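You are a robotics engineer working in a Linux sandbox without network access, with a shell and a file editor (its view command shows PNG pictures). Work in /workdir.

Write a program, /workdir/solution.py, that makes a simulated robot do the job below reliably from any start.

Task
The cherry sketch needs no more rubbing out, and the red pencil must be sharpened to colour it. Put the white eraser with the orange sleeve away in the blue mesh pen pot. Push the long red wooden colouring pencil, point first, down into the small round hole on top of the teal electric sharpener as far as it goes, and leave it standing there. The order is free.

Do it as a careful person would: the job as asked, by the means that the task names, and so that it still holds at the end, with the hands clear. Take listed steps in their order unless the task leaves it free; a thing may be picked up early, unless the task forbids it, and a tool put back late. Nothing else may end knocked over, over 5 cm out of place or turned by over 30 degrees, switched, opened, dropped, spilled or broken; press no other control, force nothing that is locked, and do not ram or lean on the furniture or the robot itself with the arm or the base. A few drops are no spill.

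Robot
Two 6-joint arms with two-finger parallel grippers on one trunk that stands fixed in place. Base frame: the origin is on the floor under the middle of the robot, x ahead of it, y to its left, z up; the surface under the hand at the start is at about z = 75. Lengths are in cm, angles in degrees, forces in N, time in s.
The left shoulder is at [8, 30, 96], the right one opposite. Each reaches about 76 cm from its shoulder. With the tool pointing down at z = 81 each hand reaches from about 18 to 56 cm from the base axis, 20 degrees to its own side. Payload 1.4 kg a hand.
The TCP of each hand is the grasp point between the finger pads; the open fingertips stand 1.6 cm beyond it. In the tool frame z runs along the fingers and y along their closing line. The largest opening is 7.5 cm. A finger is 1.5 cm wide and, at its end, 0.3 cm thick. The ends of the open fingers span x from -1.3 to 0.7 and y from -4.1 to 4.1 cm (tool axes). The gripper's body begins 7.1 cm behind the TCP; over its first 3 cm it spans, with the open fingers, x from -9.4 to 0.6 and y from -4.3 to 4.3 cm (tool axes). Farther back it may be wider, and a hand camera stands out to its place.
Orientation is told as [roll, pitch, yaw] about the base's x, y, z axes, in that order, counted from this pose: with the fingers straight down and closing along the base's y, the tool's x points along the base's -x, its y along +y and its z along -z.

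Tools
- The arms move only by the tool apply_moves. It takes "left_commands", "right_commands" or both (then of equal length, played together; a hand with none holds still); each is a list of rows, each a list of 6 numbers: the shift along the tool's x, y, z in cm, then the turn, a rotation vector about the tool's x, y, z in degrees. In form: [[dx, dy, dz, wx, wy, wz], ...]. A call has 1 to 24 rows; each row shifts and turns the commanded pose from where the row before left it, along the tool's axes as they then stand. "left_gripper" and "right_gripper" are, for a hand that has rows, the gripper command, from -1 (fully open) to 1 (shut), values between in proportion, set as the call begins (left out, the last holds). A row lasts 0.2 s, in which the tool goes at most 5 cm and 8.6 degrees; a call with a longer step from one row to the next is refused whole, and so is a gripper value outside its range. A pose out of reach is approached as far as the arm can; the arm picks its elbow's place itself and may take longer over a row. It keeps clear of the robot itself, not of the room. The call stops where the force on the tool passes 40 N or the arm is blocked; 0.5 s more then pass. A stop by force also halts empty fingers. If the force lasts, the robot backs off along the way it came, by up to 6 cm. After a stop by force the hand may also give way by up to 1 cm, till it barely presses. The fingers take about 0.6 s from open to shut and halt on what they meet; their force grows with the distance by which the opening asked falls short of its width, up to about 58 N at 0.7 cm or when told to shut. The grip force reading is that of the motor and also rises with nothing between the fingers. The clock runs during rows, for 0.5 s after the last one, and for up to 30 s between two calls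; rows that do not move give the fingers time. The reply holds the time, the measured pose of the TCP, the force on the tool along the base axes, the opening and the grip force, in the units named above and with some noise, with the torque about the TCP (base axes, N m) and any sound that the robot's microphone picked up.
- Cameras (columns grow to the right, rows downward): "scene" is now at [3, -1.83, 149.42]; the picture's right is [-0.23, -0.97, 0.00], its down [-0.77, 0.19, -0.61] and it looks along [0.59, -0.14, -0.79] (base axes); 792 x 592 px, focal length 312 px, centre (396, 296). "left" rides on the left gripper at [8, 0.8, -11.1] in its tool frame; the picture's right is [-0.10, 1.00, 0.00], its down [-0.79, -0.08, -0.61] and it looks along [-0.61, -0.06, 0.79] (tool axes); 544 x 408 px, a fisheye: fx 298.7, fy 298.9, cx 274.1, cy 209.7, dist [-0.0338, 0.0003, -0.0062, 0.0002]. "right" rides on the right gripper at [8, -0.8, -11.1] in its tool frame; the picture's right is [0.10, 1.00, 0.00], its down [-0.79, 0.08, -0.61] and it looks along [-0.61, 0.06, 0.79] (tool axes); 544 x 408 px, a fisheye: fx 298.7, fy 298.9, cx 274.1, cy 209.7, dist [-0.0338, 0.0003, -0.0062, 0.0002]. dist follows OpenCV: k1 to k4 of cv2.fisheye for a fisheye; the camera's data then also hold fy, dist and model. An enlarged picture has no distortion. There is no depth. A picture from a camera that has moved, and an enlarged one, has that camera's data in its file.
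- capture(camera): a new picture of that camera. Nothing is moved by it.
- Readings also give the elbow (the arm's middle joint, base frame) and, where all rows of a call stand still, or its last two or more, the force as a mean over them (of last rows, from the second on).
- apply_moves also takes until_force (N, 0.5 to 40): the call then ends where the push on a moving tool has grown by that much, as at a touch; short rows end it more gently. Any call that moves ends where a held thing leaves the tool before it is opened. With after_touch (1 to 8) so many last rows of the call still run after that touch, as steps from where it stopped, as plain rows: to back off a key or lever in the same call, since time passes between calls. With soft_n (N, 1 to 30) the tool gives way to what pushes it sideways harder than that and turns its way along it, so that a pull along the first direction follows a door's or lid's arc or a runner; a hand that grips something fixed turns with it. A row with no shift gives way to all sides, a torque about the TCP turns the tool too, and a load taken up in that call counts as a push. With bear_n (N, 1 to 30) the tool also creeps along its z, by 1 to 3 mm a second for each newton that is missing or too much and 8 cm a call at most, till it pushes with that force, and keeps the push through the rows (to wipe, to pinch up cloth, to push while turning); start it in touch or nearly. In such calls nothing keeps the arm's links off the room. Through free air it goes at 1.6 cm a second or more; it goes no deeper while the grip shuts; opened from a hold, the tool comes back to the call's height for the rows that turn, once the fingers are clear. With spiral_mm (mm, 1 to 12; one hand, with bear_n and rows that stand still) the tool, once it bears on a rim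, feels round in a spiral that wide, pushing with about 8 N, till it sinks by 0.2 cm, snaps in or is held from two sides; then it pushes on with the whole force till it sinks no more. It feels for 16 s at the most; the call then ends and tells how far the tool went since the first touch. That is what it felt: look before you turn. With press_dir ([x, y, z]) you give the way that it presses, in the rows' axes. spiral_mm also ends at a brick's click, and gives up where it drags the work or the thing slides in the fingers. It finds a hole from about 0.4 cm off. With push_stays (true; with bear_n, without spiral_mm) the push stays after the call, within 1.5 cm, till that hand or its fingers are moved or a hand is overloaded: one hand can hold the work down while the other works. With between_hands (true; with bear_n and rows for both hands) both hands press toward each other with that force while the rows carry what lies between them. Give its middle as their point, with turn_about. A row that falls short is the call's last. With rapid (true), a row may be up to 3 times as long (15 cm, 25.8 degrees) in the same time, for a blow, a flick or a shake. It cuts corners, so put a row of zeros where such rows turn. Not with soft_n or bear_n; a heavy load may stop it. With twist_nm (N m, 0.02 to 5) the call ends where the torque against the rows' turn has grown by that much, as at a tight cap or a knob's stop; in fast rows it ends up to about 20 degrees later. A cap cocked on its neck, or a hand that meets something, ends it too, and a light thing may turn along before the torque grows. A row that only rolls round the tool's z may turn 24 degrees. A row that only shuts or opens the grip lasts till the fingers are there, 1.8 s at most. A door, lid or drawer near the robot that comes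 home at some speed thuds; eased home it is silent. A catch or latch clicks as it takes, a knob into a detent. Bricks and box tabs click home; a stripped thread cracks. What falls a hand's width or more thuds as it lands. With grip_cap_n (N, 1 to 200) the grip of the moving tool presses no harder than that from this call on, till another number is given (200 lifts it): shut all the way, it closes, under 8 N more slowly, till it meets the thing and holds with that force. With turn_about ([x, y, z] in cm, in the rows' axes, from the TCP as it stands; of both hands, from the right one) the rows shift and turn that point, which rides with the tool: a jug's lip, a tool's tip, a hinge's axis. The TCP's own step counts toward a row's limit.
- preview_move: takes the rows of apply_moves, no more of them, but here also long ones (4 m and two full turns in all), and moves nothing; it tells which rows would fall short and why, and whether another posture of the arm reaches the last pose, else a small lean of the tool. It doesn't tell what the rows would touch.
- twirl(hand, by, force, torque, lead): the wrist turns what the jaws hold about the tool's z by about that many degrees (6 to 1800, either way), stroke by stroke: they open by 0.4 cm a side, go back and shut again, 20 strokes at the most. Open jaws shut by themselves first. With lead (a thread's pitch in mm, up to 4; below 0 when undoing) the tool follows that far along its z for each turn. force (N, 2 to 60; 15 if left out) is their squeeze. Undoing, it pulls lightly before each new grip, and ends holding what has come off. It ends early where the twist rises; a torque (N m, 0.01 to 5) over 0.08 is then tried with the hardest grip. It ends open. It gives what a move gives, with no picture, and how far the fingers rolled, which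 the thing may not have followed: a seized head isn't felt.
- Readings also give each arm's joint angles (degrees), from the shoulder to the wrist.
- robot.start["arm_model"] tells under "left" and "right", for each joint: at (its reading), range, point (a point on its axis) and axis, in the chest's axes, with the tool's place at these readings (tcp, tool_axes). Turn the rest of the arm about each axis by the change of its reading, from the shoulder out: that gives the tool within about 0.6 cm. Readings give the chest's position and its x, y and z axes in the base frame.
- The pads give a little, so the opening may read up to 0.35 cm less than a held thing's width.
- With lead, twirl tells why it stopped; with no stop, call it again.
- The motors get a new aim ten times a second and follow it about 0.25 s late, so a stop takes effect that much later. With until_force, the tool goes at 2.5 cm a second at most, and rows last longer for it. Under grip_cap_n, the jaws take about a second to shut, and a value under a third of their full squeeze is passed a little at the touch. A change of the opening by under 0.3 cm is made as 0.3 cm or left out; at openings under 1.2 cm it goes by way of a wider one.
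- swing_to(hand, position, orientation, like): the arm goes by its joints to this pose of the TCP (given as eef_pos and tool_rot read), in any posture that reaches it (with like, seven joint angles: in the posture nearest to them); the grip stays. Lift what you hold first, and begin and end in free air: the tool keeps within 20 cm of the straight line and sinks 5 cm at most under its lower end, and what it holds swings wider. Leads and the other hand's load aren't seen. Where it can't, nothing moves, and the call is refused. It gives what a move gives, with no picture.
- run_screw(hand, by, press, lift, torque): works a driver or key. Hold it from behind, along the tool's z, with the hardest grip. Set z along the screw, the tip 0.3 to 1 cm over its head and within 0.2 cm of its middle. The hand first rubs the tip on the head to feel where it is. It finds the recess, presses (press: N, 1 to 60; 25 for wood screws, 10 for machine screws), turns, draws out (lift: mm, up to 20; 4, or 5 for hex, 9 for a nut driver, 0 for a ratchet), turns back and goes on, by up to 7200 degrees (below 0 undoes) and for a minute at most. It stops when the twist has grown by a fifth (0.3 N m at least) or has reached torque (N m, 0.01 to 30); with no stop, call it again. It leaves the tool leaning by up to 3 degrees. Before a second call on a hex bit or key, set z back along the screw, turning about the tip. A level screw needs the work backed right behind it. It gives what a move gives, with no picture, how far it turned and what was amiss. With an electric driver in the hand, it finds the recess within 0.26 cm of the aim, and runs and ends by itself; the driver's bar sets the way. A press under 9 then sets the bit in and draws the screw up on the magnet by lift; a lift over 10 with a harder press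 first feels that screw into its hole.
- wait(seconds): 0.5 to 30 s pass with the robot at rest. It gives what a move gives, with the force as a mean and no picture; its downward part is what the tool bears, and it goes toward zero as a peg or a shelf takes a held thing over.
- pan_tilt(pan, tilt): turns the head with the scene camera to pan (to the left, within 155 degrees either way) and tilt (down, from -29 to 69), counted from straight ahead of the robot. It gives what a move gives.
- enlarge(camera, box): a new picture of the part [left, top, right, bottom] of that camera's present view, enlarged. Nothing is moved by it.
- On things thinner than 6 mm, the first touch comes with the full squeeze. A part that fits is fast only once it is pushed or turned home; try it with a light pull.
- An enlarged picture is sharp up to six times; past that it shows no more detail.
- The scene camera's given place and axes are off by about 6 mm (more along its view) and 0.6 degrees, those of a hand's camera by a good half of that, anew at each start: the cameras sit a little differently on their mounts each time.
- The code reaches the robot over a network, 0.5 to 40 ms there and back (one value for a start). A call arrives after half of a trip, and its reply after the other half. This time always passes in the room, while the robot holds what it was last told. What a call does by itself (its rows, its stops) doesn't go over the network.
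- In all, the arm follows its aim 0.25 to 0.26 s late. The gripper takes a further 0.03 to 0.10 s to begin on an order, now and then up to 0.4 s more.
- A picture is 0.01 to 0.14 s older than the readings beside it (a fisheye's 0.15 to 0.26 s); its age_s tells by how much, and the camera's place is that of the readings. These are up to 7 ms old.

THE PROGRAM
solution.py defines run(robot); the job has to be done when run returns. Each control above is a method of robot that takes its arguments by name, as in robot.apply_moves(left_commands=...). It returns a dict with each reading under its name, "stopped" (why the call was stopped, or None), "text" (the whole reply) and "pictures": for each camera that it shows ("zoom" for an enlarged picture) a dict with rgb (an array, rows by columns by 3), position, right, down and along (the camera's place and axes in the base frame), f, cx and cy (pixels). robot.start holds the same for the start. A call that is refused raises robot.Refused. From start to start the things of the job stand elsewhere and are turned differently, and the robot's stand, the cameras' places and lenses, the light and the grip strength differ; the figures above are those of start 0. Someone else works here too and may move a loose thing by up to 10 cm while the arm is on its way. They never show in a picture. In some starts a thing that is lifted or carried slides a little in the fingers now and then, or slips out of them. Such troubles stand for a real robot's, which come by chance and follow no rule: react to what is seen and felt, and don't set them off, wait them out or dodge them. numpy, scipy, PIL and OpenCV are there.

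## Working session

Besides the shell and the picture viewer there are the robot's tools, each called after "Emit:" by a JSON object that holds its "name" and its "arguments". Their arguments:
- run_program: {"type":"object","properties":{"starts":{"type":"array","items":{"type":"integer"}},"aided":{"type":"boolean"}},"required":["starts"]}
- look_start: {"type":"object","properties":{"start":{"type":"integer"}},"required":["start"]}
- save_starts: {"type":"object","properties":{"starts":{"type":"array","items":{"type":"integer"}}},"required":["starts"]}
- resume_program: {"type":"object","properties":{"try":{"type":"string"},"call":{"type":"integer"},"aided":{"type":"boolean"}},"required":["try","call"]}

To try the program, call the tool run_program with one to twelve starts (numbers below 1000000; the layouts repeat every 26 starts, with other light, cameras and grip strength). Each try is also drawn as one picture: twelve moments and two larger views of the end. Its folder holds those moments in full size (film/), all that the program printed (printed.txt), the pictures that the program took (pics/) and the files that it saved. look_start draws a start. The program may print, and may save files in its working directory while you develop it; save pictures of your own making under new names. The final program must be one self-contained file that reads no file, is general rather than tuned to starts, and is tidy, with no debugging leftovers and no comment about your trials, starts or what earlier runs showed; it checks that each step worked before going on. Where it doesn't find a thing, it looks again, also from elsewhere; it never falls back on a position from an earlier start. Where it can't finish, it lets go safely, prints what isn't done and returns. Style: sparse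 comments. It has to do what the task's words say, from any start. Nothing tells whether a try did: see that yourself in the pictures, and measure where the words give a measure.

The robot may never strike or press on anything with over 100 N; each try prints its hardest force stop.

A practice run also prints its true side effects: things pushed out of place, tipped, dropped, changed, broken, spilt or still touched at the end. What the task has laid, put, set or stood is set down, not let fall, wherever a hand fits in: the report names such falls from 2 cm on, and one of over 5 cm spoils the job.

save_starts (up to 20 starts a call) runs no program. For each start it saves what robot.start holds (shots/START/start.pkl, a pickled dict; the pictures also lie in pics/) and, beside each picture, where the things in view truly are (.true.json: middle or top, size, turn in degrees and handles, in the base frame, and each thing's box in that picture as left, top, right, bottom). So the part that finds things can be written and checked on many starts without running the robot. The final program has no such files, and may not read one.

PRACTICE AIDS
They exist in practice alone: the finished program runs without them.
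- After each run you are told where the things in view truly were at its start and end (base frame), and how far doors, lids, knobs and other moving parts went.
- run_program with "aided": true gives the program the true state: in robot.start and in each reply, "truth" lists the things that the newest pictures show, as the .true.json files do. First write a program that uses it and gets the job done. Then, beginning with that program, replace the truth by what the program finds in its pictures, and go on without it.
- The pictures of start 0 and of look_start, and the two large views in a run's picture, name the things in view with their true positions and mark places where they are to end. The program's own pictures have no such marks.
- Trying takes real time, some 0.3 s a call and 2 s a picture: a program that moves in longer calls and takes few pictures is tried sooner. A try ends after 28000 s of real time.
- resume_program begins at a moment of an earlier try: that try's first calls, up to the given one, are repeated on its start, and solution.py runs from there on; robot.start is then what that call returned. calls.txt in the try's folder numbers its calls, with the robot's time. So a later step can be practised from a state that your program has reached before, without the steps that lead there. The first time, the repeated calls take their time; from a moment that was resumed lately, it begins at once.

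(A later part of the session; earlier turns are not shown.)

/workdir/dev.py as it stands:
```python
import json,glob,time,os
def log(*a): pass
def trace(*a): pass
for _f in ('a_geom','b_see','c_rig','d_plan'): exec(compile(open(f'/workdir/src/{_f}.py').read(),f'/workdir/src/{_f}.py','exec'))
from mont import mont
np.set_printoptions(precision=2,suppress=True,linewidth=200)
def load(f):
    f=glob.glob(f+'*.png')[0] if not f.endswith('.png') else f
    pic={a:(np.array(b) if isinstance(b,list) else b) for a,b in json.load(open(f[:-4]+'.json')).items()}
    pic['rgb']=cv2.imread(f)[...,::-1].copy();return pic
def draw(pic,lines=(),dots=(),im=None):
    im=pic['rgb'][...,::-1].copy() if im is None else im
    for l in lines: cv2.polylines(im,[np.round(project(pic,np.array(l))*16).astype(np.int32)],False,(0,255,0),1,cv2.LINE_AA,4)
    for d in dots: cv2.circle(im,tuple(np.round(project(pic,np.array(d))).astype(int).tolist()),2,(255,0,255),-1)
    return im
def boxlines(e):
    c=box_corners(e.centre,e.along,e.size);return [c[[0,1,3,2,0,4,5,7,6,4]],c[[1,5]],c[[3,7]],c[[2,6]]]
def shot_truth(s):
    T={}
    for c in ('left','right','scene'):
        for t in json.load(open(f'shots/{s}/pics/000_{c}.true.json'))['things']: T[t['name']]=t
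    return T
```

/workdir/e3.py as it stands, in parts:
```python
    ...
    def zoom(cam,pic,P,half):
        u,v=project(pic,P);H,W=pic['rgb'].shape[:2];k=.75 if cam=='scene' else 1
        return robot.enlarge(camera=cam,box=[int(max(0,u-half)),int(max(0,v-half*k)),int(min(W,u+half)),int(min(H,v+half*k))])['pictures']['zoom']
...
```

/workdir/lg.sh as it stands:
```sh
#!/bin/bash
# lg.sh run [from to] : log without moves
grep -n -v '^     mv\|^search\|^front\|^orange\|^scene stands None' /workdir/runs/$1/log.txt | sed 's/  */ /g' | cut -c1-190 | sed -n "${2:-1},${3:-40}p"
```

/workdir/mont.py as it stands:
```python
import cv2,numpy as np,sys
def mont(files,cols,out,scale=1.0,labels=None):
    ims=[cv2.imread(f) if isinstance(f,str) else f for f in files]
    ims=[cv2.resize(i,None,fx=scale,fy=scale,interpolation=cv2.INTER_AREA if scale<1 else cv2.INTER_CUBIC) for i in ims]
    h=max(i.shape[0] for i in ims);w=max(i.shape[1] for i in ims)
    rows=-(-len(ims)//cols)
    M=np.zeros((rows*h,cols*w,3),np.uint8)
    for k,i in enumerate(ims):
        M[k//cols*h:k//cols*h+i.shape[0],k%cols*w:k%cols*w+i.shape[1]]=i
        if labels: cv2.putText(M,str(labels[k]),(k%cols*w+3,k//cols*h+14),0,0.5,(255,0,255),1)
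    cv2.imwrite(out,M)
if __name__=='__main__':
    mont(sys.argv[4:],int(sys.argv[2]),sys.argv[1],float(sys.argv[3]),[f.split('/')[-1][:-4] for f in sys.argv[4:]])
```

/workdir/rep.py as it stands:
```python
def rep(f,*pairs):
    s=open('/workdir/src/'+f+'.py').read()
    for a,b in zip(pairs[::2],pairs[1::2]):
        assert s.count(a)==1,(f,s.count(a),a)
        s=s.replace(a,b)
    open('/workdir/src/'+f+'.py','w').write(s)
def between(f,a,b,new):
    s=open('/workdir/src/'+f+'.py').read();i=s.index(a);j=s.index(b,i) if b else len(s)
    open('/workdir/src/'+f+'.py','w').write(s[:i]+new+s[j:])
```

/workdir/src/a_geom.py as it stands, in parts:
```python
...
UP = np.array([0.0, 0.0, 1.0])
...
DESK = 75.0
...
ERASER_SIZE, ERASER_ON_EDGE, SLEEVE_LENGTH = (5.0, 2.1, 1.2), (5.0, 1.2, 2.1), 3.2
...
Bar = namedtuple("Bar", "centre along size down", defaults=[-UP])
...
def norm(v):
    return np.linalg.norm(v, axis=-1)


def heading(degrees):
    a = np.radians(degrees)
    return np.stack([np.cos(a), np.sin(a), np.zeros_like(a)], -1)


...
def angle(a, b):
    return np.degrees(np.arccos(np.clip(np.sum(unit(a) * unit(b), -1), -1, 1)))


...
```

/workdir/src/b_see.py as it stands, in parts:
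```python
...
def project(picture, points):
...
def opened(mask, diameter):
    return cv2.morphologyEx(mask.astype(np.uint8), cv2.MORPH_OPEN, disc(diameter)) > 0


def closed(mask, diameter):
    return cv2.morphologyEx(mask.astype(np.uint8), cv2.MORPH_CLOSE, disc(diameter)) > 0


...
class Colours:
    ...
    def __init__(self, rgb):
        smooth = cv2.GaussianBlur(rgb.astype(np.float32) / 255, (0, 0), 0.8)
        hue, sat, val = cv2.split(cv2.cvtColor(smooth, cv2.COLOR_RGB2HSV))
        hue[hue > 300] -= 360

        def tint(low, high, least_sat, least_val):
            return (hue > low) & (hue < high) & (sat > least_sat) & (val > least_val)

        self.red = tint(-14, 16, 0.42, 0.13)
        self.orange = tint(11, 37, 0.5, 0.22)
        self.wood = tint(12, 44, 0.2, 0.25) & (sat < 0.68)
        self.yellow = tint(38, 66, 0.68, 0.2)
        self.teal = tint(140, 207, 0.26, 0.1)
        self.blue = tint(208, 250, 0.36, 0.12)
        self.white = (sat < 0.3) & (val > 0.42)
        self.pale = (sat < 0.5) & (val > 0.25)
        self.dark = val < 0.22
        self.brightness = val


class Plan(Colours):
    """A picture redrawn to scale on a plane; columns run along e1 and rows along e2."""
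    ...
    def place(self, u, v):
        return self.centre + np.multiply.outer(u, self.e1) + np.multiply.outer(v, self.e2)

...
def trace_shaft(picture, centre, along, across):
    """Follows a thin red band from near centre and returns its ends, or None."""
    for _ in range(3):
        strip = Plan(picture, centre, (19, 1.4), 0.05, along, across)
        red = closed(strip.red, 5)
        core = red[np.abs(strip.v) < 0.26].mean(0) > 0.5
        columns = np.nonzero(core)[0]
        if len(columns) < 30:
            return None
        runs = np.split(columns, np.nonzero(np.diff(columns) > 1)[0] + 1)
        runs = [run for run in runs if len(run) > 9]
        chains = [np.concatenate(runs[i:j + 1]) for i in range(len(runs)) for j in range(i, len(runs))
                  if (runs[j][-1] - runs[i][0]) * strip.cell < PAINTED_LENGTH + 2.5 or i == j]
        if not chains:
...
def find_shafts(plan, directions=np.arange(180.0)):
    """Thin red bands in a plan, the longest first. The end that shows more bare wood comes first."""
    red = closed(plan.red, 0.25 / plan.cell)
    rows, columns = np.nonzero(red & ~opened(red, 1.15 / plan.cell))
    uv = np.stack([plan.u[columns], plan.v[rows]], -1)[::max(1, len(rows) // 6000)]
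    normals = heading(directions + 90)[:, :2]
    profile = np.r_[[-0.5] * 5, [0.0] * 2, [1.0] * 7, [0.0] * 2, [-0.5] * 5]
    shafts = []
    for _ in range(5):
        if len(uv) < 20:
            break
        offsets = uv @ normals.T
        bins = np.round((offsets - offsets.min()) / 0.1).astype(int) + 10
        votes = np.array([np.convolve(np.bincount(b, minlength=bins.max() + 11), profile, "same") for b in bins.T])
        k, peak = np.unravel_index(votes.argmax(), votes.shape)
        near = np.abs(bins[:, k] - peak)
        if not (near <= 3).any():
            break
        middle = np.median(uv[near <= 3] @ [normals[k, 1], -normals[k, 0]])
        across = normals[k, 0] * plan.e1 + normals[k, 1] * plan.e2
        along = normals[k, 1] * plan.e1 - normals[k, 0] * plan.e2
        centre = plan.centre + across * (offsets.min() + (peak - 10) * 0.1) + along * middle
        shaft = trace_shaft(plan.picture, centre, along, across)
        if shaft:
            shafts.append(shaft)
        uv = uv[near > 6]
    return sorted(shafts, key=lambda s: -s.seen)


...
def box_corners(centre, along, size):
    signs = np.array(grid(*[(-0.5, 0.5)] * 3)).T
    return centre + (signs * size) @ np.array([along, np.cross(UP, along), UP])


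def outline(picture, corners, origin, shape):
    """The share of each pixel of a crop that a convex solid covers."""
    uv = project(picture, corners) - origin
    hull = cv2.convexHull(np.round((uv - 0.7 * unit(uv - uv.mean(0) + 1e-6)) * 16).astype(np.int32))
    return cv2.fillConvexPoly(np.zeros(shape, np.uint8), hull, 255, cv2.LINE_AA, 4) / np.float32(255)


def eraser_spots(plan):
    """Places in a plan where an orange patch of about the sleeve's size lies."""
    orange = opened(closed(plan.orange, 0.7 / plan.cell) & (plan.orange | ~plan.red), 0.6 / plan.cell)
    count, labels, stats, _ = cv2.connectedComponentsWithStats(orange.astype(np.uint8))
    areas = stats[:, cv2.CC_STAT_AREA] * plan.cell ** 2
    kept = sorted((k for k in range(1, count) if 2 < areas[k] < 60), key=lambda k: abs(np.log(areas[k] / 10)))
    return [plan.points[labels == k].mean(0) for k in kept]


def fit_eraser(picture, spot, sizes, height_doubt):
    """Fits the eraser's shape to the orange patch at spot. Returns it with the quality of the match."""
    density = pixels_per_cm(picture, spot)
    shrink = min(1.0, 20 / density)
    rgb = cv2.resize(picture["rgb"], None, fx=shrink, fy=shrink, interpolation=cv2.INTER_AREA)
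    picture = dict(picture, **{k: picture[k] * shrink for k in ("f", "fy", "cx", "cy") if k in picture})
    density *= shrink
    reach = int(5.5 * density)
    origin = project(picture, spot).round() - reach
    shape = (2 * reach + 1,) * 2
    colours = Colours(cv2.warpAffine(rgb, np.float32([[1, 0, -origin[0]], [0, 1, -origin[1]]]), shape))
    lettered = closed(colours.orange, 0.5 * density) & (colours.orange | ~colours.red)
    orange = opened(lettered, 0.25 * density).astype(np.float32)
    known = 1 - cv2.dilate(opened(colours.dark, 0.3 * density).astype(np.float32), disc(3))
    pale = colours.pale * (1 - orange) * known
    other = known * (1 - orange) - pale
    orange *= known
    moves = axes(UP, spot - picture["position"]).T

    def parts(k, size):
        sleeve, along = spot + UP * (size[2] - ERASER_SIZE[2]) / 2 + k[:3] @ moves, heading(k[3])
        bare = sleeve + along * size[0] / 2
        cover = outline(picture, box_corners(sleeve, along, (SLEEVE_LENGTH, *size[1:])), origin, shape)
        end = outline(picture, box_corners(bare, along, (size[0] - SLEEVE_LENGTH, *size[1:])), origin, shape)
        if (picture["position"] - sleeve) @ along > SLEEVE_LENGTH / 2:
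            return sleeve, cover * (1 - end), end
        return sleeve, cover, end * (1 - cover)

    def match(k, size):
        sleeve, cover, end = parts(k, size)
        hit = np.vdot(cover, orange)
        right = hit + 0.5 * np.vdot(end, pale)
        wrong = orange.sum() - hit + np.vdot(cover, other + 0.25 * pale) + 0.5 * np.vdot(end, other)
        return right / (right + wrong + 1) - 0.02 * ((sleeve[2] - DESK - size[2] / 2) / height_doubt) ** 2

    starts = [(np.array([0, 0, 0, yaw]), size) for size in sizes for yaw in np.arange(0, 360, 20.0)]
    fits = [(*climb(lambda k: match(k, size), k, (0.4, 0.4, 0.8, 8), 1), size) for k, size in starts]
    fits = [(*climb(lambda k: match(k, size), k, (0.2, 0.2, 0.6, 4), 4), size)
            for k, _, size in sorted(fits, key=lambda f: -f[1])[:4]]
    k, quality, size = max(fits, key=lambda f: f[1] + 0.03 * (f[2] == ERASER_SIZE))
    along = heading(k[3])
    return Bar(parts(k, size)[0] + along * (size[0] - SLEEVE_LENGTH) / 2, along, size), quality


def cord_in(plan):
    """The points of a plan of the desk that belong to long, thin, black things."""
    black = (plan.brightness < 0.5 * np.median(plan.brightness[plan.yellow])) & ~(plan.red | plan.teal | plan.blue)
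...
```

View /tmp/m.png

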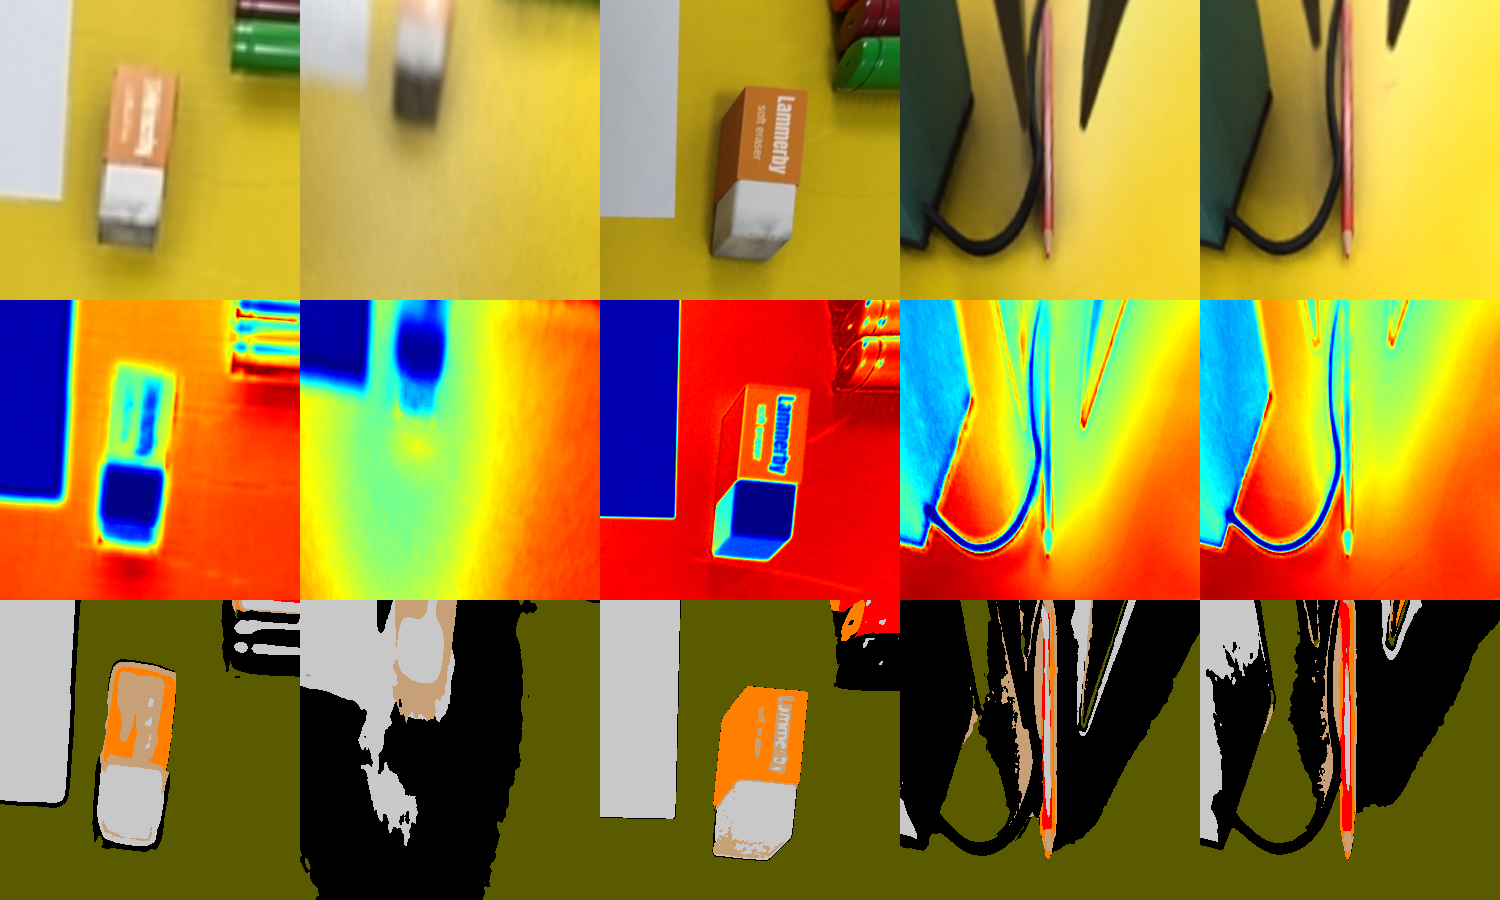

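```bash
cd /workdir && ls runs/018_start69/pics/*.png | xargs -n1 basename | head -30 | tr '\n' ' '; echo; ./lg.sh 018_start69 1 22; ./lg.sh 018_start65 1 30; python3 mont.py /tmp/m.png 3 0.75 runs/018_start65/pics/059_right.png runs/018_start69/pics/016_zoom.png runs/018_start69/pics/015_*.png runs/018_start69/pics/008_zoom.png runs/018_start65/pics/008_zoom.png runs/018_start75/pics/075_left.png
```

```text
000_left.png 000_right.png 000_scene.png 007_scene.png 008_zoom.png 009_zoom.png 010_zoom.png 011_zoom.png 014_zoom.png 015_right.png 016_zoom.png 020_zoom.png 021_zoom.png 022_zoom.png 023_zoom.png 026_zoom.png 027_right.png 028_zoom.png 032_zoom.png 033_zoom.png 034_zoom.png 035_zoom.png 038_zoom.png 039_right.png 040_zoom.png 044_zoom.png 045_zoom.png 046_zoom.png 047_zoom.png 050_zoom.png 
1:TRUE pen pot [53.70 -21.70 79.90] 0 1.90 [39.61 30.29 94.91]
2:TRUE electric [56.70 16.30 80.90] 0 1.90 [39.61 30.29 94.91]
3:TRUE eraser [65.40 -9.10 75.60] 0 1.90 [39.61 30.29 94.91]
4:TRUE blunt co [53.40 -2.00 75.40] 90 1.90 [39.61 30.29 94.91]
13: eraser? [76.48 -19.86 75.60] [76.55 -22.46 75.62]@-71 0.26
14: eraser? [65.55 -10.04 75.60] [65.53 -9.06 75.60]@92 0.93
16:grasp right 12.75 [64.94 -9.08 76.59] 45.00 7.50 [-12.99 -0.45 11.00]
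18: sight eraser [62.60 -10.31 73.31]@91 0.57
19:TROUBLE the eraser is no longer where it was
26: eraser? [76.48 -19.83 75.60] [76.54 -22.38 75.60]@-71 0.26
27: eraser? [65.56 -10.03 75.60] [65.58 -9.07 75.54]@92 0.93
29:grasp right 12.75 [64.99 -9.09 76.59] 45.00 7.50 [-12.99 -0.57 11.00]
31: sight eraser [62.44 -10.29 73.47]@95 0.55
32:TROUBLE the eraser is no longer where it was
39: eraser? [76.48 -19.84 75.60] [76.56 -22.44 75.62]@-71 0.26
40: eraser? [65.55 -10.03 75.60] [65.53 -9.06 75.60]@92 0.93
42:grasp right 12.75 [64.94 -9.08 76.59] 45.00 7.50 [-12.99 -0.45 11.00]
44: sight eraser [62.75 -10.37 73.06]@96 0.57
45:TROUBLE the eraser is no longer where it was
52: eraser? [76.48 -19.88 75.60] [76.55 -22.39 75.60]@-72 0.26
53: eraser? [65.55 -10.03 75.60] [65.58 -9.06 75.54]@92 0.93
55:grasp right 12.79 [64.99 -9.08 76.59] 45.00 7.50 [-12.99 -0.45 11.00]
1:TRUE pen pot [62.60 -38.60 79.90] 0 1.90 [39.68 30.11 93.98]
2:TRUE electric [47.30 22.20 80.90] 0 1.90 [39.68 30.11 93.98]
3:TRUE eraser [68.00 -4.30 75.60] 0 1.90 [39.68 30.11 93.98]
4:TRUE blunt co [53.40 3.00 75.40] 90 1.90 [39.68 30.11 93.98]
13: eraser? [75.93 -14.44 75.60] [75.94 -17.25 75.58]@-71 0.26
15: eraser? [75.89 -14.49 75.60] [75.94 -17.23 75.60]@-71 0.26
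19: eraser? [75.91 -14.38 75.60] [75.94 -17.21 75.60]@-71 0.26
25: eraser? [57.43 3.15 75.60] [59.53 3.60 76.06]@10 edge 0.09
28: eraser? [68.72 -4.53 75.60] [67.52 -4.48 75.48]@174 0.71
31:grasp right 11.65 [66.90 -4.67 77.16] 51.41 5.50 [-17.63 2.48 11.00]
34:landmark [62.02 -38.16 84.82] None
35:TROUBLE the pen pot or the sharpener has been moved
42: eraser? [75.96 -14.46 75.60] [74.79 -17.87 75.62]@-137 0.25
44: eraser? [75.90 -14.50 75.60] [75.93 -17.26 75.60]@-71 0.26
48: eraser? [75.91 -14.38 75.60] [75.93 -17.12 75.58]@-71 0.26
54: eraser? [57.53 3.12 75.60] [59.37 3.55 76.06]@10 edge 0.09
57: eraser? [68.70 -4.50 75.60] [67.43 -4.43 75.50]@174 0.70
60:grasp right 11.62 [66.81 -4.62 77.16] 51.41 5.50 [-17.63 2.47 11.00]
62:TROUBLE the eraser is no longer where it was
69: eraser? [75.96 -14.47 75.60] [74.78 -17.84 75.60]@-137 0.25
71: eraser? [75.90 -14.45 75.60] [75.87 -17.15 75.64]@-71 0.26
75: eraser? [75.91 -14.39 75.60] [75.95 -17.15 75.60]@-71 0.26
81: eraser? [57.33 3.14 75.60] [59.30 3.60 76.06]@11 edge 0.10
84: eraser? [68.90 -4.66 75.60] [67.58 -4.55 75.50]@175 0.70
87:grasp right 11.67 [66.96 -4.75 77.16] 51.41 5.50 [-17.67 2.38 11.00]
89:TROUBLE the eraser is no longer where it was
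96: eraser? [75.96 -14.46 75.60] [74.78 -17.86 75.62]@-138 0.25
98: eraser? [75.89 -14.50 75.60] [75.95 -17.24 75.60]@-70 0.26
102: eraser? [75.91 -14.34 75.60] [75.94 -17.18 75.60]@-71 0.26
108: eraser? [57.51 3.16 75.60] [59.38 3.67 76.06]@12 edge 0.09xargs: basename: terminated by signal 13
```

View /tmp/m.png

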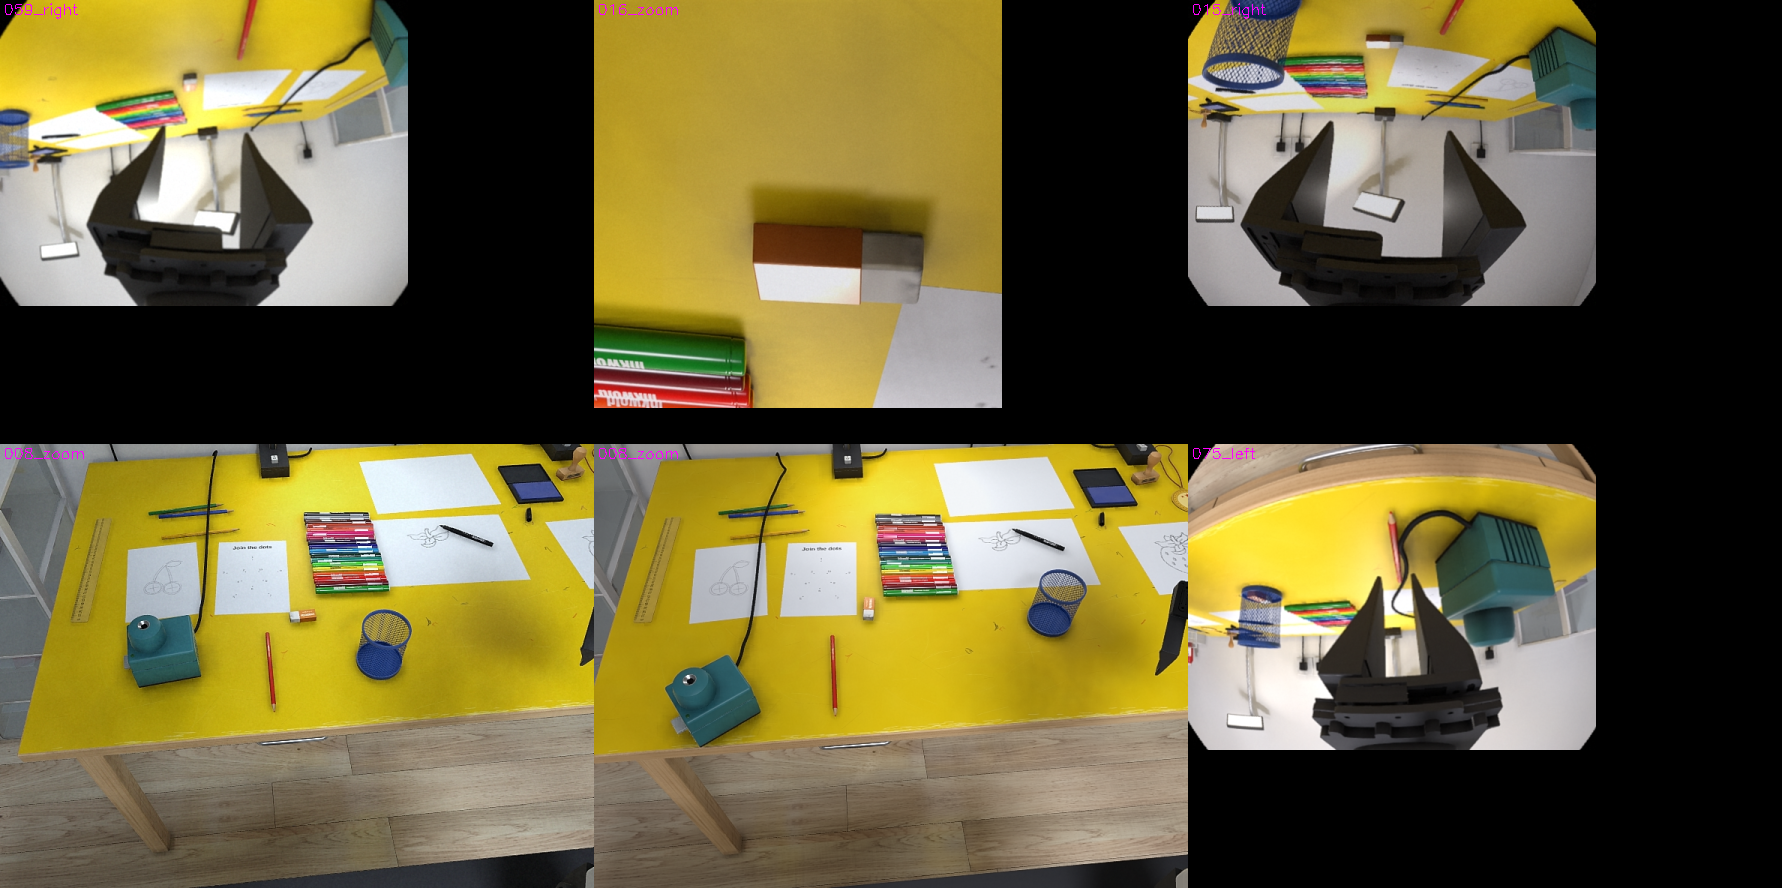

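```bash
cd /workdir && cp -r src src_before_glare && head -30 runs/018_start69/calls.txt | cut -c1-160; cat > t15.py <<'E'
# regression set: hand-camera looks at the lying eraser
from dev import *
import pickle,re
cases=[]
for d in sorted(glob.glob('runs/01[0-9]_start*')):
    s=int(d.split('start')[1]);T=shot_truth(s%26)['eraser'];c=np.array(T['centre']);n=0
    fs=sorted(glob.glob(d+'/pics/*.png'))
    for a,b in zip(fs,fs[1:]):
        if not(a.endswith(('left.png','right.png')) and b.endswith('zoom.png')) or '000_' in a: continue
        if int(os.path.basename(b)[:3])!=int(os.path.basename(a)[:3])+1: continue
        pic=load(b)
        if norm(pic['position']-c)>45 or angle(c-pic['position'],pic['along'])>45: continue
        uv=project(pic,c);h,w=pic['rgb'].shape[:2]
        if not(0<uv[0]<w and 0<uv[1]<h): continue
        n+=1
        if n<=4: cases.append((a,b,c,T['yaw']))
pickle.dump(cases,open('eraser_cases.pkl','wb'));print(len(cases));print([ (c[0][5:16],c[0][-13:-4]) for c in cases][-30:])
E
python3 t15.py; python3 - <<'E'
import json
print(json.load(open('/workdir/shots/13/pics/000_scene.true.json'))['things'][:6])
E
```

```text
1 1.9 s apply_moves
2 4.1 s apply_moves
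3 5.8 s apply_moves
4 8.0 s apply_moves
5 9.2 s pan_tilt
6 9.2 s capture
7 9.3 s enlarge
8 10.1 s enlarge
9 10.2 s enlarge
10 11.1 s enlarge
11 16.0 s apply_moves
12 16.0 s enlarge
13 16.2 s capture
14 16.2 s enlarge
15 18.8 s apply_moves
16 22.2 s apply_moves
17 22.3 s enlarge
18 23.0 s enlarge
19 23.2 s enlarge
20 24.0 s enlarge
21 28.7 s apply_moves
22 28.7 s enlarge
23 28.9 s capture
24 28.9 s enlarge
25 31.5 s apply_moves
26 34.9 s apply_moves
27 35.0 s enlarge
28 35.7 s enlarge
29 35.8 s enlarge
30 36.7 s enlarge
61
[('016_start47', '023_right'), ('016_start47', '026_right'), ('016_start48', '018_right'), ('016_start48', '023_right'), ('016_start48', '026_right'), ('016_start49', '016_right'), ('016_start49', '022_right'), ('016_start49', '027_right'), ('016_start50', '019_right'), ('016_start50', '024_right'), ('016_start50', '027_right'), ('016_start51', '016_right'), ('016_start51', '021_right'), ('016_start51', '024_right'), ('018_start56', '015_right'), ('018_start56', '019_right'), ('018_start56', '023_right'), ('018_start58', '024_right'), ('018_start58', '028_right'), ('018_start58', '032_right'), ('018_start65', '/025_left'), ('018_start65', '/053_left'), ('018_start65', '/081_left'), ('018_start65', '/109_left'), ('018_start68', '015_right'), ('018_start68', '021_right'), ('018_start68', '025_right'), ('018_start75', '016_right'), ('018_start75', '021_right'), ('018_start75', '024_right')]
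[{'name': 'eraser', 'centre': [68.0, -4.3, 75.6], 'size': [5.0, 2.1, 1.2], 'yaw': 173.0, 'tilt': 0, 'foot_top_z': [75.0, 76.2], 'box': [336, 265, 344, 281]}, {'name': 'pen pot', 'centre': [62.6, -38.6, 79.9], 'size': [8.0, 8.0, 9.8], 'yaw': -38.0, 'tilt': 0, 'foot_top_z': [75.0, 84.8], 'box': [440, 231, 451, 252]}, {'name': 'blunt colouring pencil', 'centre': [53.4, 3.0, 75.4], 'size': [0.8, 0.7, 17.1], 'yaw': -90.0, 'tilt': 90, 'foot_top_z': [75.0, 75.7], 'box': [319, 294, 331, 344]}, {'name': "sharpener's mouth", 'top': [46.4, 23.7, 83.0], 'size': [1.0, 1.0], 'yaw': -148.0}, {'name': 'electric pencil sharpener', 'centre': [47.3, 22.2, 80.9], 'size': [8.4, 11.0, 11.8], 'yaw': -148.0, 'tilt': 0, 'foot_top_z': [75.0, 86.7], 'box': [215, 319, 282, 382]}, {'name': 'shavings tray', 'centre': [45.7, 24.8, 77.7], 'size': [6.9, 8.3, 3.8], 'yaw': -148.0, 'tilt': 0, 'foot_top_z': [75.8, 79.6], 'box': [222, 365, 237, 377]}]
```

```bash
cd /workdir && cat > /tmp/e.py <<'E'
from rep import *
rep('b_see',
'''        self.orange = tint(11, 37, 0.5, 0.22)
''','''        self.pink = tint(-14, 14, 0.15, 0.55)
        self.orange = tint(11, 37, 0.5, 0.22) | tint(11, 35, 0.25, 0.6)
''',
'''        self.pale = (sat < 0.5) & (val > 0.25)
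        self.dark = val < 0.22
''','''        self.dark = val < 0.22
        desk = tint(40, 66, 0.3, 0.3)
        self.pale = (sat < 0.58 * (np.median(sat[desk]) if desk.any() else 0.8)) & (val > 0.25)
''',
'''        red = closed(strip.red, 5)
''','''        red = closed(strip.red | strip.pink, 5)
        red |= closed(red, 11) & strip.white
''',
'''    red = closed(plan.red, 0.25 / plan.cell)
''','''    red = closed(plan.red | plan.pink, 0.25 / plan.cell)
    red |= closed(red, 0.55 / plan.cell) & plan.white
''')
between('b_see','def eraser_spots','def fit_eraser','''def eraser_spots(plan, glare=False):
    """Places in a plan where an orange patch of about the sleeve's size lies; with glare, then also white ones."""
    orange = closed(plan.orange, 0.7 / plan.cell) & (plan.orange | ~plan.red)
    spots = []
    for mask in (orange, orange | plan.pale)[:1 + glare]:
        count, labels = cv2.connectedComponents(opened(mask, 0.6 / plan.cell).astype(np.uint8))
        areas = np.bincount(labels.ravel()) * plan.cell ** 2
        kept = sorted((k for k in range(1, count) if 2 < areas[k] < 60), key=lambda k: abs(np.log(areas[k] / 10)))
        spots += [plan.points[labels == k].mean(0) for k in kept]
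    return spots


''')
between('b_see','    def parts(k, size):','    starts = [(np.array([0, 0, 0, yaw])','''    def match(k, size):
        sleeve, along = place(k, size)
        corners = box_corners(sleeve, along, (SLEEVE_LENGTH, *size[1:]))
        bare = box_corners(sleeve + along * size[0] / 2, along, (size[0] - SLEEVE_LENGTH, *size[1:]))
        wider = box_corners(sleeve + along * (size[0] - SLEEVE_LENGTH) / 2, along, np.add(size, 0.6))
        cover, top, end, halo = (outline(picture, c, origin, shape) for c in (corners, corners[1::2], bare, wider))
        halo -= np.maximum(cover, end)
        if (picture["position"] - sleeve) @ along > SLEEVE_LENGTH / 2:
            cover *= 1 - end
        else:
            end *= 1 - cover
        hit, glare = np.vdot(cover, orange), np.vdot(top, pale)
        right = hit + 0.5 * (glare + np.vdot(end, pale))
        wrong = orange.sum() - hit + np.vdot(cover + 0.5 * end, other)
        wrong += 0.5 * (np.vdot(cover + halo, pale) - glare)
        return right / (right + wrong + 1) - 0.02 * ((sleeve[2] - DESK - size[2] / 2) / height_doubt) ** 2

''')
rep('b_see','''    def match(k, size):
        sleeve, along = place''','''    def place(k, size):
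        return spot + UP * (size[2] - ERASER_SIZE[2]) / 2 + k[:3] @ moves, heading(k[3])

    def match(k, size):
        sleeve, along = place''',
'''    along = heading(k[3])
    return Bar(parts(k, size)[0] + along''','''    sleeve, along = place(k, size)
    return Bar(sleeve + along''',
'''    """Fits the eraser's shape to the orange patch at spot. Returns it with the quality of the match."""''',
'''    """Fits the eraser's shape to the patch at spot. Returns it with the quality of the match.

    The sleeve's top may mirror a lamp and look white.
    """''')
E
python3 /tmp/e.py; cat > t16.py <<'E'
from dev import *
import pickle,sys
old={}
exec('def log(*a): pass\n'+open('src_before_glare/a_geom.py').read()+open('src_before_glare/b_see.py').read(),old)
cases=pickle.load(open('eraser_cases.pkl','rb'))
cases+=[(f'runs/018_start69/pics/{n:03d}_right.png',f'runs/018_start69/pics/{n+1:03d}_zoom.png',np.array([65.4,-9.1,75.6]),92) for n in (15,27)]
cases+=[(f'runs/018_start65/pics/059_right.png',)*2+(np.array([68,-4.3,75.6]),173)]
def sight(ns,a,b,c,**kw):
    for spot in ns['eraser_spots'](ns['Plan'](a,c,(9,9),0.08),**kw)[:3]:
        e,q=ns['fit_eraser'](b,spot,[ERASER_SIZE,ERASER_ON_EDGE],1.2)
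        if q>0.6: return e,q
    return None,0
ims=[]
for a,b,c,yaw in cases:
    A,B=load(a),load(b);t=time.time()
    e,q=sight(globals(),A,B,c,glare=True);t=time.time()-t;e0,q0=sight(old,A,B,c)
    f=lambda e:'None' if e is None else '%s %4.0f %s'%(e.centre-c,(np.degrees(np.arctan2(e.along[1],e.along[0]))-yaw+180)%360-180,'EDGE' if e.size[2]>2 else '')
    diff=e is None or e0 is None or norm(e.centre-e0.centre)>0.35 or angle(e.along,e0.along)>4 or q<0.75
    if diff:
        print(a[5:16],a[-13:-4],f(e),'%.2f'%q,'|',f(e0),'%.2f'%q0,'%.1fs'%t)
        ims.append(cv2.resize(draw(B,boxlines(e) if e else []),(272,204)))
mont(ims,6,'/tmp/m.png')
E
python3 t16.py
```

```text
010_start47 /089_left [1.37 8.68 0.46] -174  0.71 | None 0.00 2.0s
016_start46 016_right [ 0.92  1.12 -0.24]   -3  0.76 | [ 1.27  0.86 -0.4 ]   -2  0.78 1.5s
018_start56 019_right [ 0.75 -0.13 -0.46]   -3  0.95 | [ 0.94 -0.27 -0.74]   -4  0.95 1.4s
018_start56 023_right [ 0.77 -0.21 -0.45]   -3  0.95 | [ 1.11 -0.45 -0.78]   -3  0.91 1.3s
018_start65 /025_left [-0.17 -0.87 -0.85]    2  0.75 | [ 0.11 -1.1  -1.14]    2  0.72 1.5s
018_start65 /053_left [-0.11 -0.93 -0.94]    2  0.73 | [ 0.03 -1.06 -1.09]    2  0.70 1.4s
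018_start65 /081_left [-0.1  -0.96 -0.85]    2  0.74 | [ 0.18 -1.17 -1.11]    2  0.71 1.2s
018_start65 /109_left [-0.16 -0.91 -0.91]    2  0.74 | [-0.04 -1.02 -1.01]    2  0.70 1.3s
018_start68 015_right [ 0.54 -0.11 -1.52]    0  0.86 | [ 0.81  0.1  -1.72]    0  0.87 1.3s
018_start69 015_right [-3.   -1.38 -2.59]    4  0.64 | None 0.00 2.9s
018_start69 027_right [-2.83 -1.44 -2.65]    4  0.62 | None 0.00 1.2s
018_start65 059_right [ 5.45  1.25 -0.41]   -2  0.61 | None 0.00 1.1s
```

View /tmp/m.png

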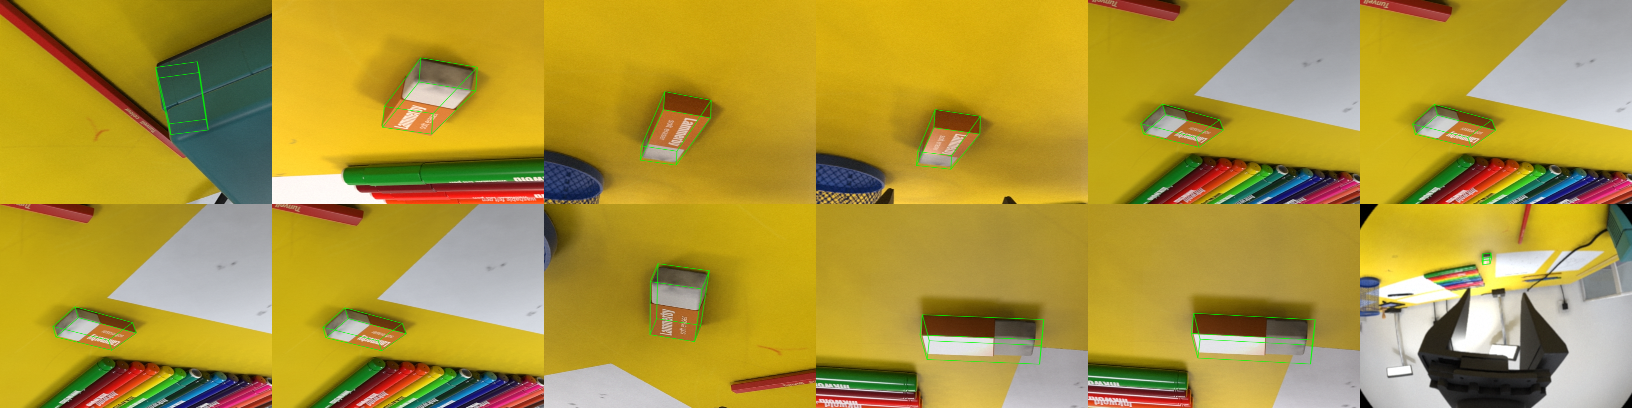

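```bash
cd /workdir && cat > /tmp/e.py <<'E'
from rep import *
rep('b_see',
'''        self.pale = (sat < 0.58 * (np.median(sat[desk]) if desk.any() else 0.8)) & (val > 0.25)
''','''        self.pale = (sat < 0.58 * (np.median(sat[desk]) if desk.any() else 0.8)) & (val > 0.25) & ~self.teal
''',
'''    orange *= known
''','''    orange *= known
    mirror = pale * (colours.brightness > 0.6)
''',
'np.vdot(top, pale)','np.vdot(top, mirror)')
E
python3 /tmp/e.py; sed -i 's/\[ERASER_SIZE,ERASER_ON_EDGE\],1.2)/[ERASER_SIZE,ERASER_ON_EDGE],max(1.2,0.09*norm(a["position"]-spot)) if kw else 1.2)/' t16.py; python3 t16.py
```

```text
010_start47 /089_left None 0.00 | None 0.00 0.0s
018_start56 019_right [ 0.75 -0.13 -0.46]   -3  0.95 | [ 0.94 -0.27 -0.74]   -4  0.95 1.6s
018_start56 023_right [ 0.77 -0.21 -0.45]   -3  0.95 | [ 1.11 -0.45 -0.78]   -3  0.91 2.3s
018_start65 /053_left [ 0.17 -1.17 -1.24]    2  0.75 | [ 0.03 -1.06 -1.09]    2  0.70 1.6s
018_start65 /109_left [ 0.22 -1.22 -1.27]    2  0.75 | [-0.04 -1.02 -1.01]    2  0.70 1.5s
018_start68 015_right [ 1.13  0.32 -2.01]    0  0.89 | [ 0.81  0.1  -1.72]    0  0.87 2.0s
018_start69 015_right [-1.12 -1.53 -4.03]    2  0.76 | None 0.00 3.8s
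018_start69 027_right [-1.05 -1.57 -4.04]    2  0.73 | None 0.00 2.4s
018_start65 059_right [ 7.67  1.18 -1.19]   -3  0.61 | None 0.00 1.3s
```

View /tmp/m.png

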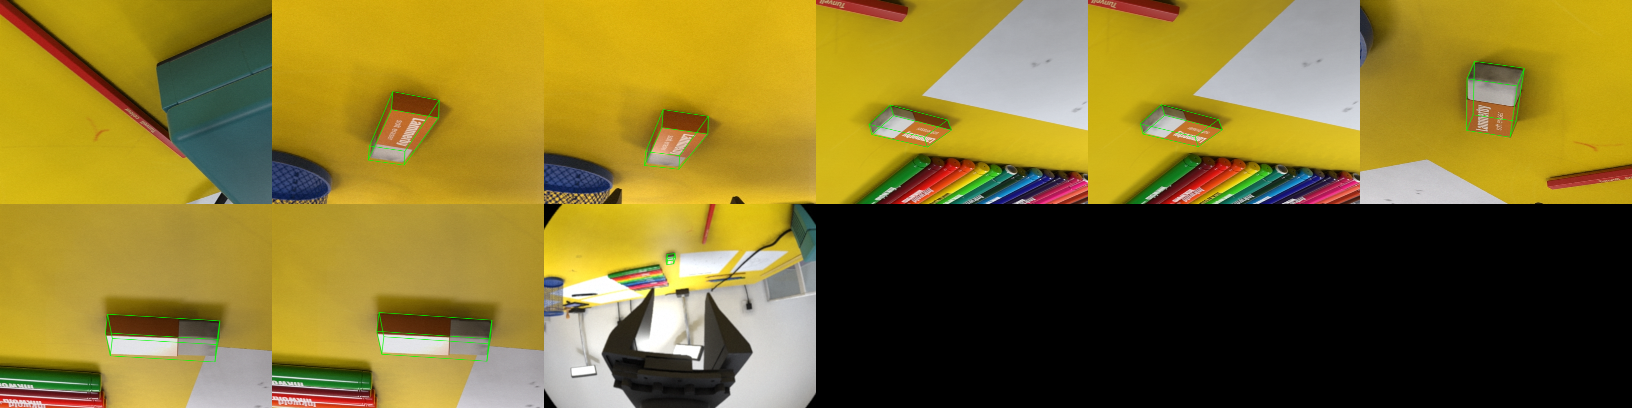

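```bash
cd /workdir && cat > t17.py <<'E'
from dev import *
old={}
exec('def log(*a): pass\n'+open('src_before_glare/a_geom.py').read()+open('src_before_glare/b_see.py').read(),old)
def sight(ns,pic,c):
    along=-X
    plan=ns['Plan'](pic,c,(12,7),0.06,along,np.cross(UP,along))
    for s in ns['find_shafts'](plan,np.arange(-25.,26)):
        if s.seen<4 or not 0.45<s.width<1.0: continue
        o=np.argsort(-s.ends@along);return s._replace(ends=s.ends[o],wood=s.wood[o])
n=0
for d in sorted(glob.glob('runs/01[68]_start*')):
    s=int(d.split('start')[1]);c=np.array(shot_truth(s%26)['blunt colouring pencil']['centre']);k=0
    for a in sorted(glob.glob(d+'/pics/*t.png')):
        if '000_' in a: continue
        pic=load(a)
        if norm(pic['position']-c)>35 or angle(c-pic['position'],pic['along'])>40: continue
        k+=1
        if k>6: break
        a1,a0=sight(globals(),pic,c),sight(old,pic,c);n+=1
        f=lambda s:'None' if s is None else '%s %s w%.2f seen %.1f wood %s'%((s.ends[0]-c)[:2],(s.ends[1]-c)[:2],s.width,s.seen,s.wood)
        if (a1 is None)!=(a0 is None) or a1 and (np.abs(a1.ends-a0.ends).max()>0.25 or abs(a1.width-a0.width)>0.11 or a1.seen<a0.seen-1): print(d[5:],a[-13:-4],f(a1),'|',f(a0))
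print(n)
# scene
for d in sorted(glob.glob('runs/01[068]_start*')):
    s=int(d.split('start')[1]);T=shot_truth(s%26);f=sorted(glob.glob(d+'/pics/*zoom.png'))
    pic=load(f[0]);W=np.array([56.,-6,75])
    sp=eraser_spots(Plan(pic,W+0.6*UP,(25,42),0.1));e=np.array(T['eraser']['centre'])
    sh=find_shafts(Plan(pic,W+0.4*UP,(25,42),0.1));p=np.array(T['blunt colouring pencil']['centre'])
    print(d[5:],len(sp),[i for i,x in enumerate(sp) if norm(x-e)<3.5],[i for i,x in enumerate(sh) if norm(x.ends.mean(0)-p)<4],[x[:2].round().tolist() for x in sp if norm(x-e)>3.5],[('%.1f %.2f'%(x.seen,x.width)) for x in sh[:2]])
E
python3 t17.py
```

```text
016_start44 111_right [-6.71  2.66] [7.28 2.07] w0.65 seen 12.7 wood [1. 1.] | [-6.68  2.67] [1.66 2.29] w0.65 seen 7.8 wood [ 1.   -0.08]
016_start44 113_right [-6.15  2.31] [8.64 1.71] w0.65 seen 13.2 wood [1. 1.] | [-6.16  2.31] [-1.26  2.1 ] w0.65 seen 4.8 wood [ 1.   -0.02]
016_start44 122_right [-5.94  2.34] [6.95 1.89] w0.65 seen 12.6 wood [1. 1.] | [-5.93  2.35] [0.52 2.1 ] w0.70 seen 6.0 wood [ 1.   -0.15]
016_start44 125_right [-5.98  2.63] [7.22 2.2 ] w0.65 seen 13.2 wood [1. 1.] | [-5.98  2.64] [0.01 2.42] w0.70 seen 5.9 wood [ 1.  -0.1]
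016_start46 088_right [-6.48  1.49] [5.51 1.14] w0.65 seen 12.0 wood [1.   0.95] | [-6.46  1.48] [1.59 1.24] w0.65 seen 7.7 wood [1. 0.]
016_start46 100_right [-6.44  1.61] [5.61 1.32] w0.65 seen 12.1 wood [1. 1.] | [-6.47  1.62] [2.18 1.4 ] w0.65 seen 8.3 wood [1. 0.]
016_start47 117_right [-7.12 -0.97] [ 8.32 -1.45] w0.55 seen 10.6 wood [1. 1.] | [-7.13 -0.97] [ 2.11 -1.26] w0.55 seen 9.2 wood [1. 0.]
016_start47 123_right [-7.17 -0.47] [ 2.32 -0.83] w0.65 seen 9.3 wood [1.   0.02] | [-7.19 -0.47] [ 1.71 -0.81] w0.65 seen 7.3 wood [1. 0.]
018_start58 078_right [-7.34  0.96] [3.55 0.7 ] w0.55 seen 10.9 wood [1.   0.82] | [-7.35  0.96] [3.1  0.71] w0.55 seen 10.2 wood [1.   0.74]
018_start58 080_right [-7.37  0.84] [3.53 0.63] w0.60 seen 10.8 wood [1.   0.94] | [-7.36  0.85] [1.74 0.66] w0.60 seen 8.8 wood [ 1.   -0.15]
018_start75 /077_left [-7.09  0.78] [5.85 0.89] w0.50 seen 10.6 wood [1.   0.88] | None
018_start75 /092_left [-7.12  0.81] [5.63 0.9 ] w0.50 seen 10.2 wood [1.   0.85] | None
83
010_start41 3 [0] [0] [[76.0, -10.0], [35.0, 20.0]] ['14.0 0.65']
010_start42 5 [0] [0] [[77.0, -10.0], [36.0, -18.0], [32.0, -13.0], [58.0, 8.0]] ['9.7 0.45']
010_start43 5 [0] [0] [[76.0, -19.0], [40.0, -39.0], [57.0, -1.0], [31.0, -43.0]] ['11.7 0.55']
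010_start44 3 [0] [0] [[71.0, -15.0], [52.0, 3.0]] ['12.0 0.55']
010_start46 6 [0] [0] [[76.0, -15.0], [36.0, -9.0], [35.0, -6.0], [32.0, 22.0], [58.0, 3.0]] ['12.6 0.55']
010_start47 4 [0] [0] [[71.0, -10.0], [47.0, -31.0], [52.0, 8.0]] ['13.8 0.55']
016_start43 6 [0] [0] [[76.0, -19.0], [31.0, -46.0], [40.0, -39.0], [57.0, -1.0], [40.0, 35.0]] ['12.1 0.55']
016_start44 3 [0] [0] [[71.0, -15.0], [52.0, 3.0]] ['12.2 0.55']
016_start46 3 [0] [0] [[76.0, -15.0], [58.0, 3.0]] ['12.6 0.55']
016_start47 4 [0] [0] [[71.0, -10.0], [47.0, -31.0], [52.0, 8.0]] ['13.3 0.60']
016_start48 6 [0] [0] [[79.0, -16.0], [37.0, -3.0], [59.0, 2.0], [41.0, -10.0], [40.0, 14.0]] ['12.6 0.50']
016_start49 9 [0] [0] [[41.0, 19.0], [77.0, -15.0], [37.0, 29.0], [41.0, -42.0], [35.0, -34.0], [58.0, 3.0], [41.0, -9.0], [41.0, 35.0]] ['12.7 0.55']
016_start50 3 [0] [0] [[73.0, -15.0], [54.0, 4.0]] ['9.3 0.45']
016_start51 4 [1] [0] [[40.0, -45.0], [76.0, -16.0], [40.0, -11.0]] ['15.2 0.60']
018_start56 5 [0] [0] [[77.0, -11.0], [32.0, 26.0], [58.0, 7.0], [40.0, 26.0]] ['13.1 0.55']
018_start58 7 [0] [0] [[71.0, -14.0], [35.0, -11.0], [33.0, -44.0], [35.0, 35.0], [33.0, 31.0], [34.0, -35.0]] ['14.1 0.60']
018_start65 6 [1] [0] [[76.0, -15.0], [40.0, -42.0], [31.0, -43.0], [35.0, -30.0], [40.0, -10.0]] ['13.0 0.55']
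018_start68 2 [0] [0] [[76.0, -10.0]] ['15.3 0.65']
018_start69 4 [1] [0] [[40.0, -6.0], [76.0, -20.0], [40.0, -41.0]] ['13.2 0.55']
018_start75 4 [0] [0] [[74.0, -15.0], [39.0, -43.0], [39.0, -10.0]] ['15.2 0.60']
```

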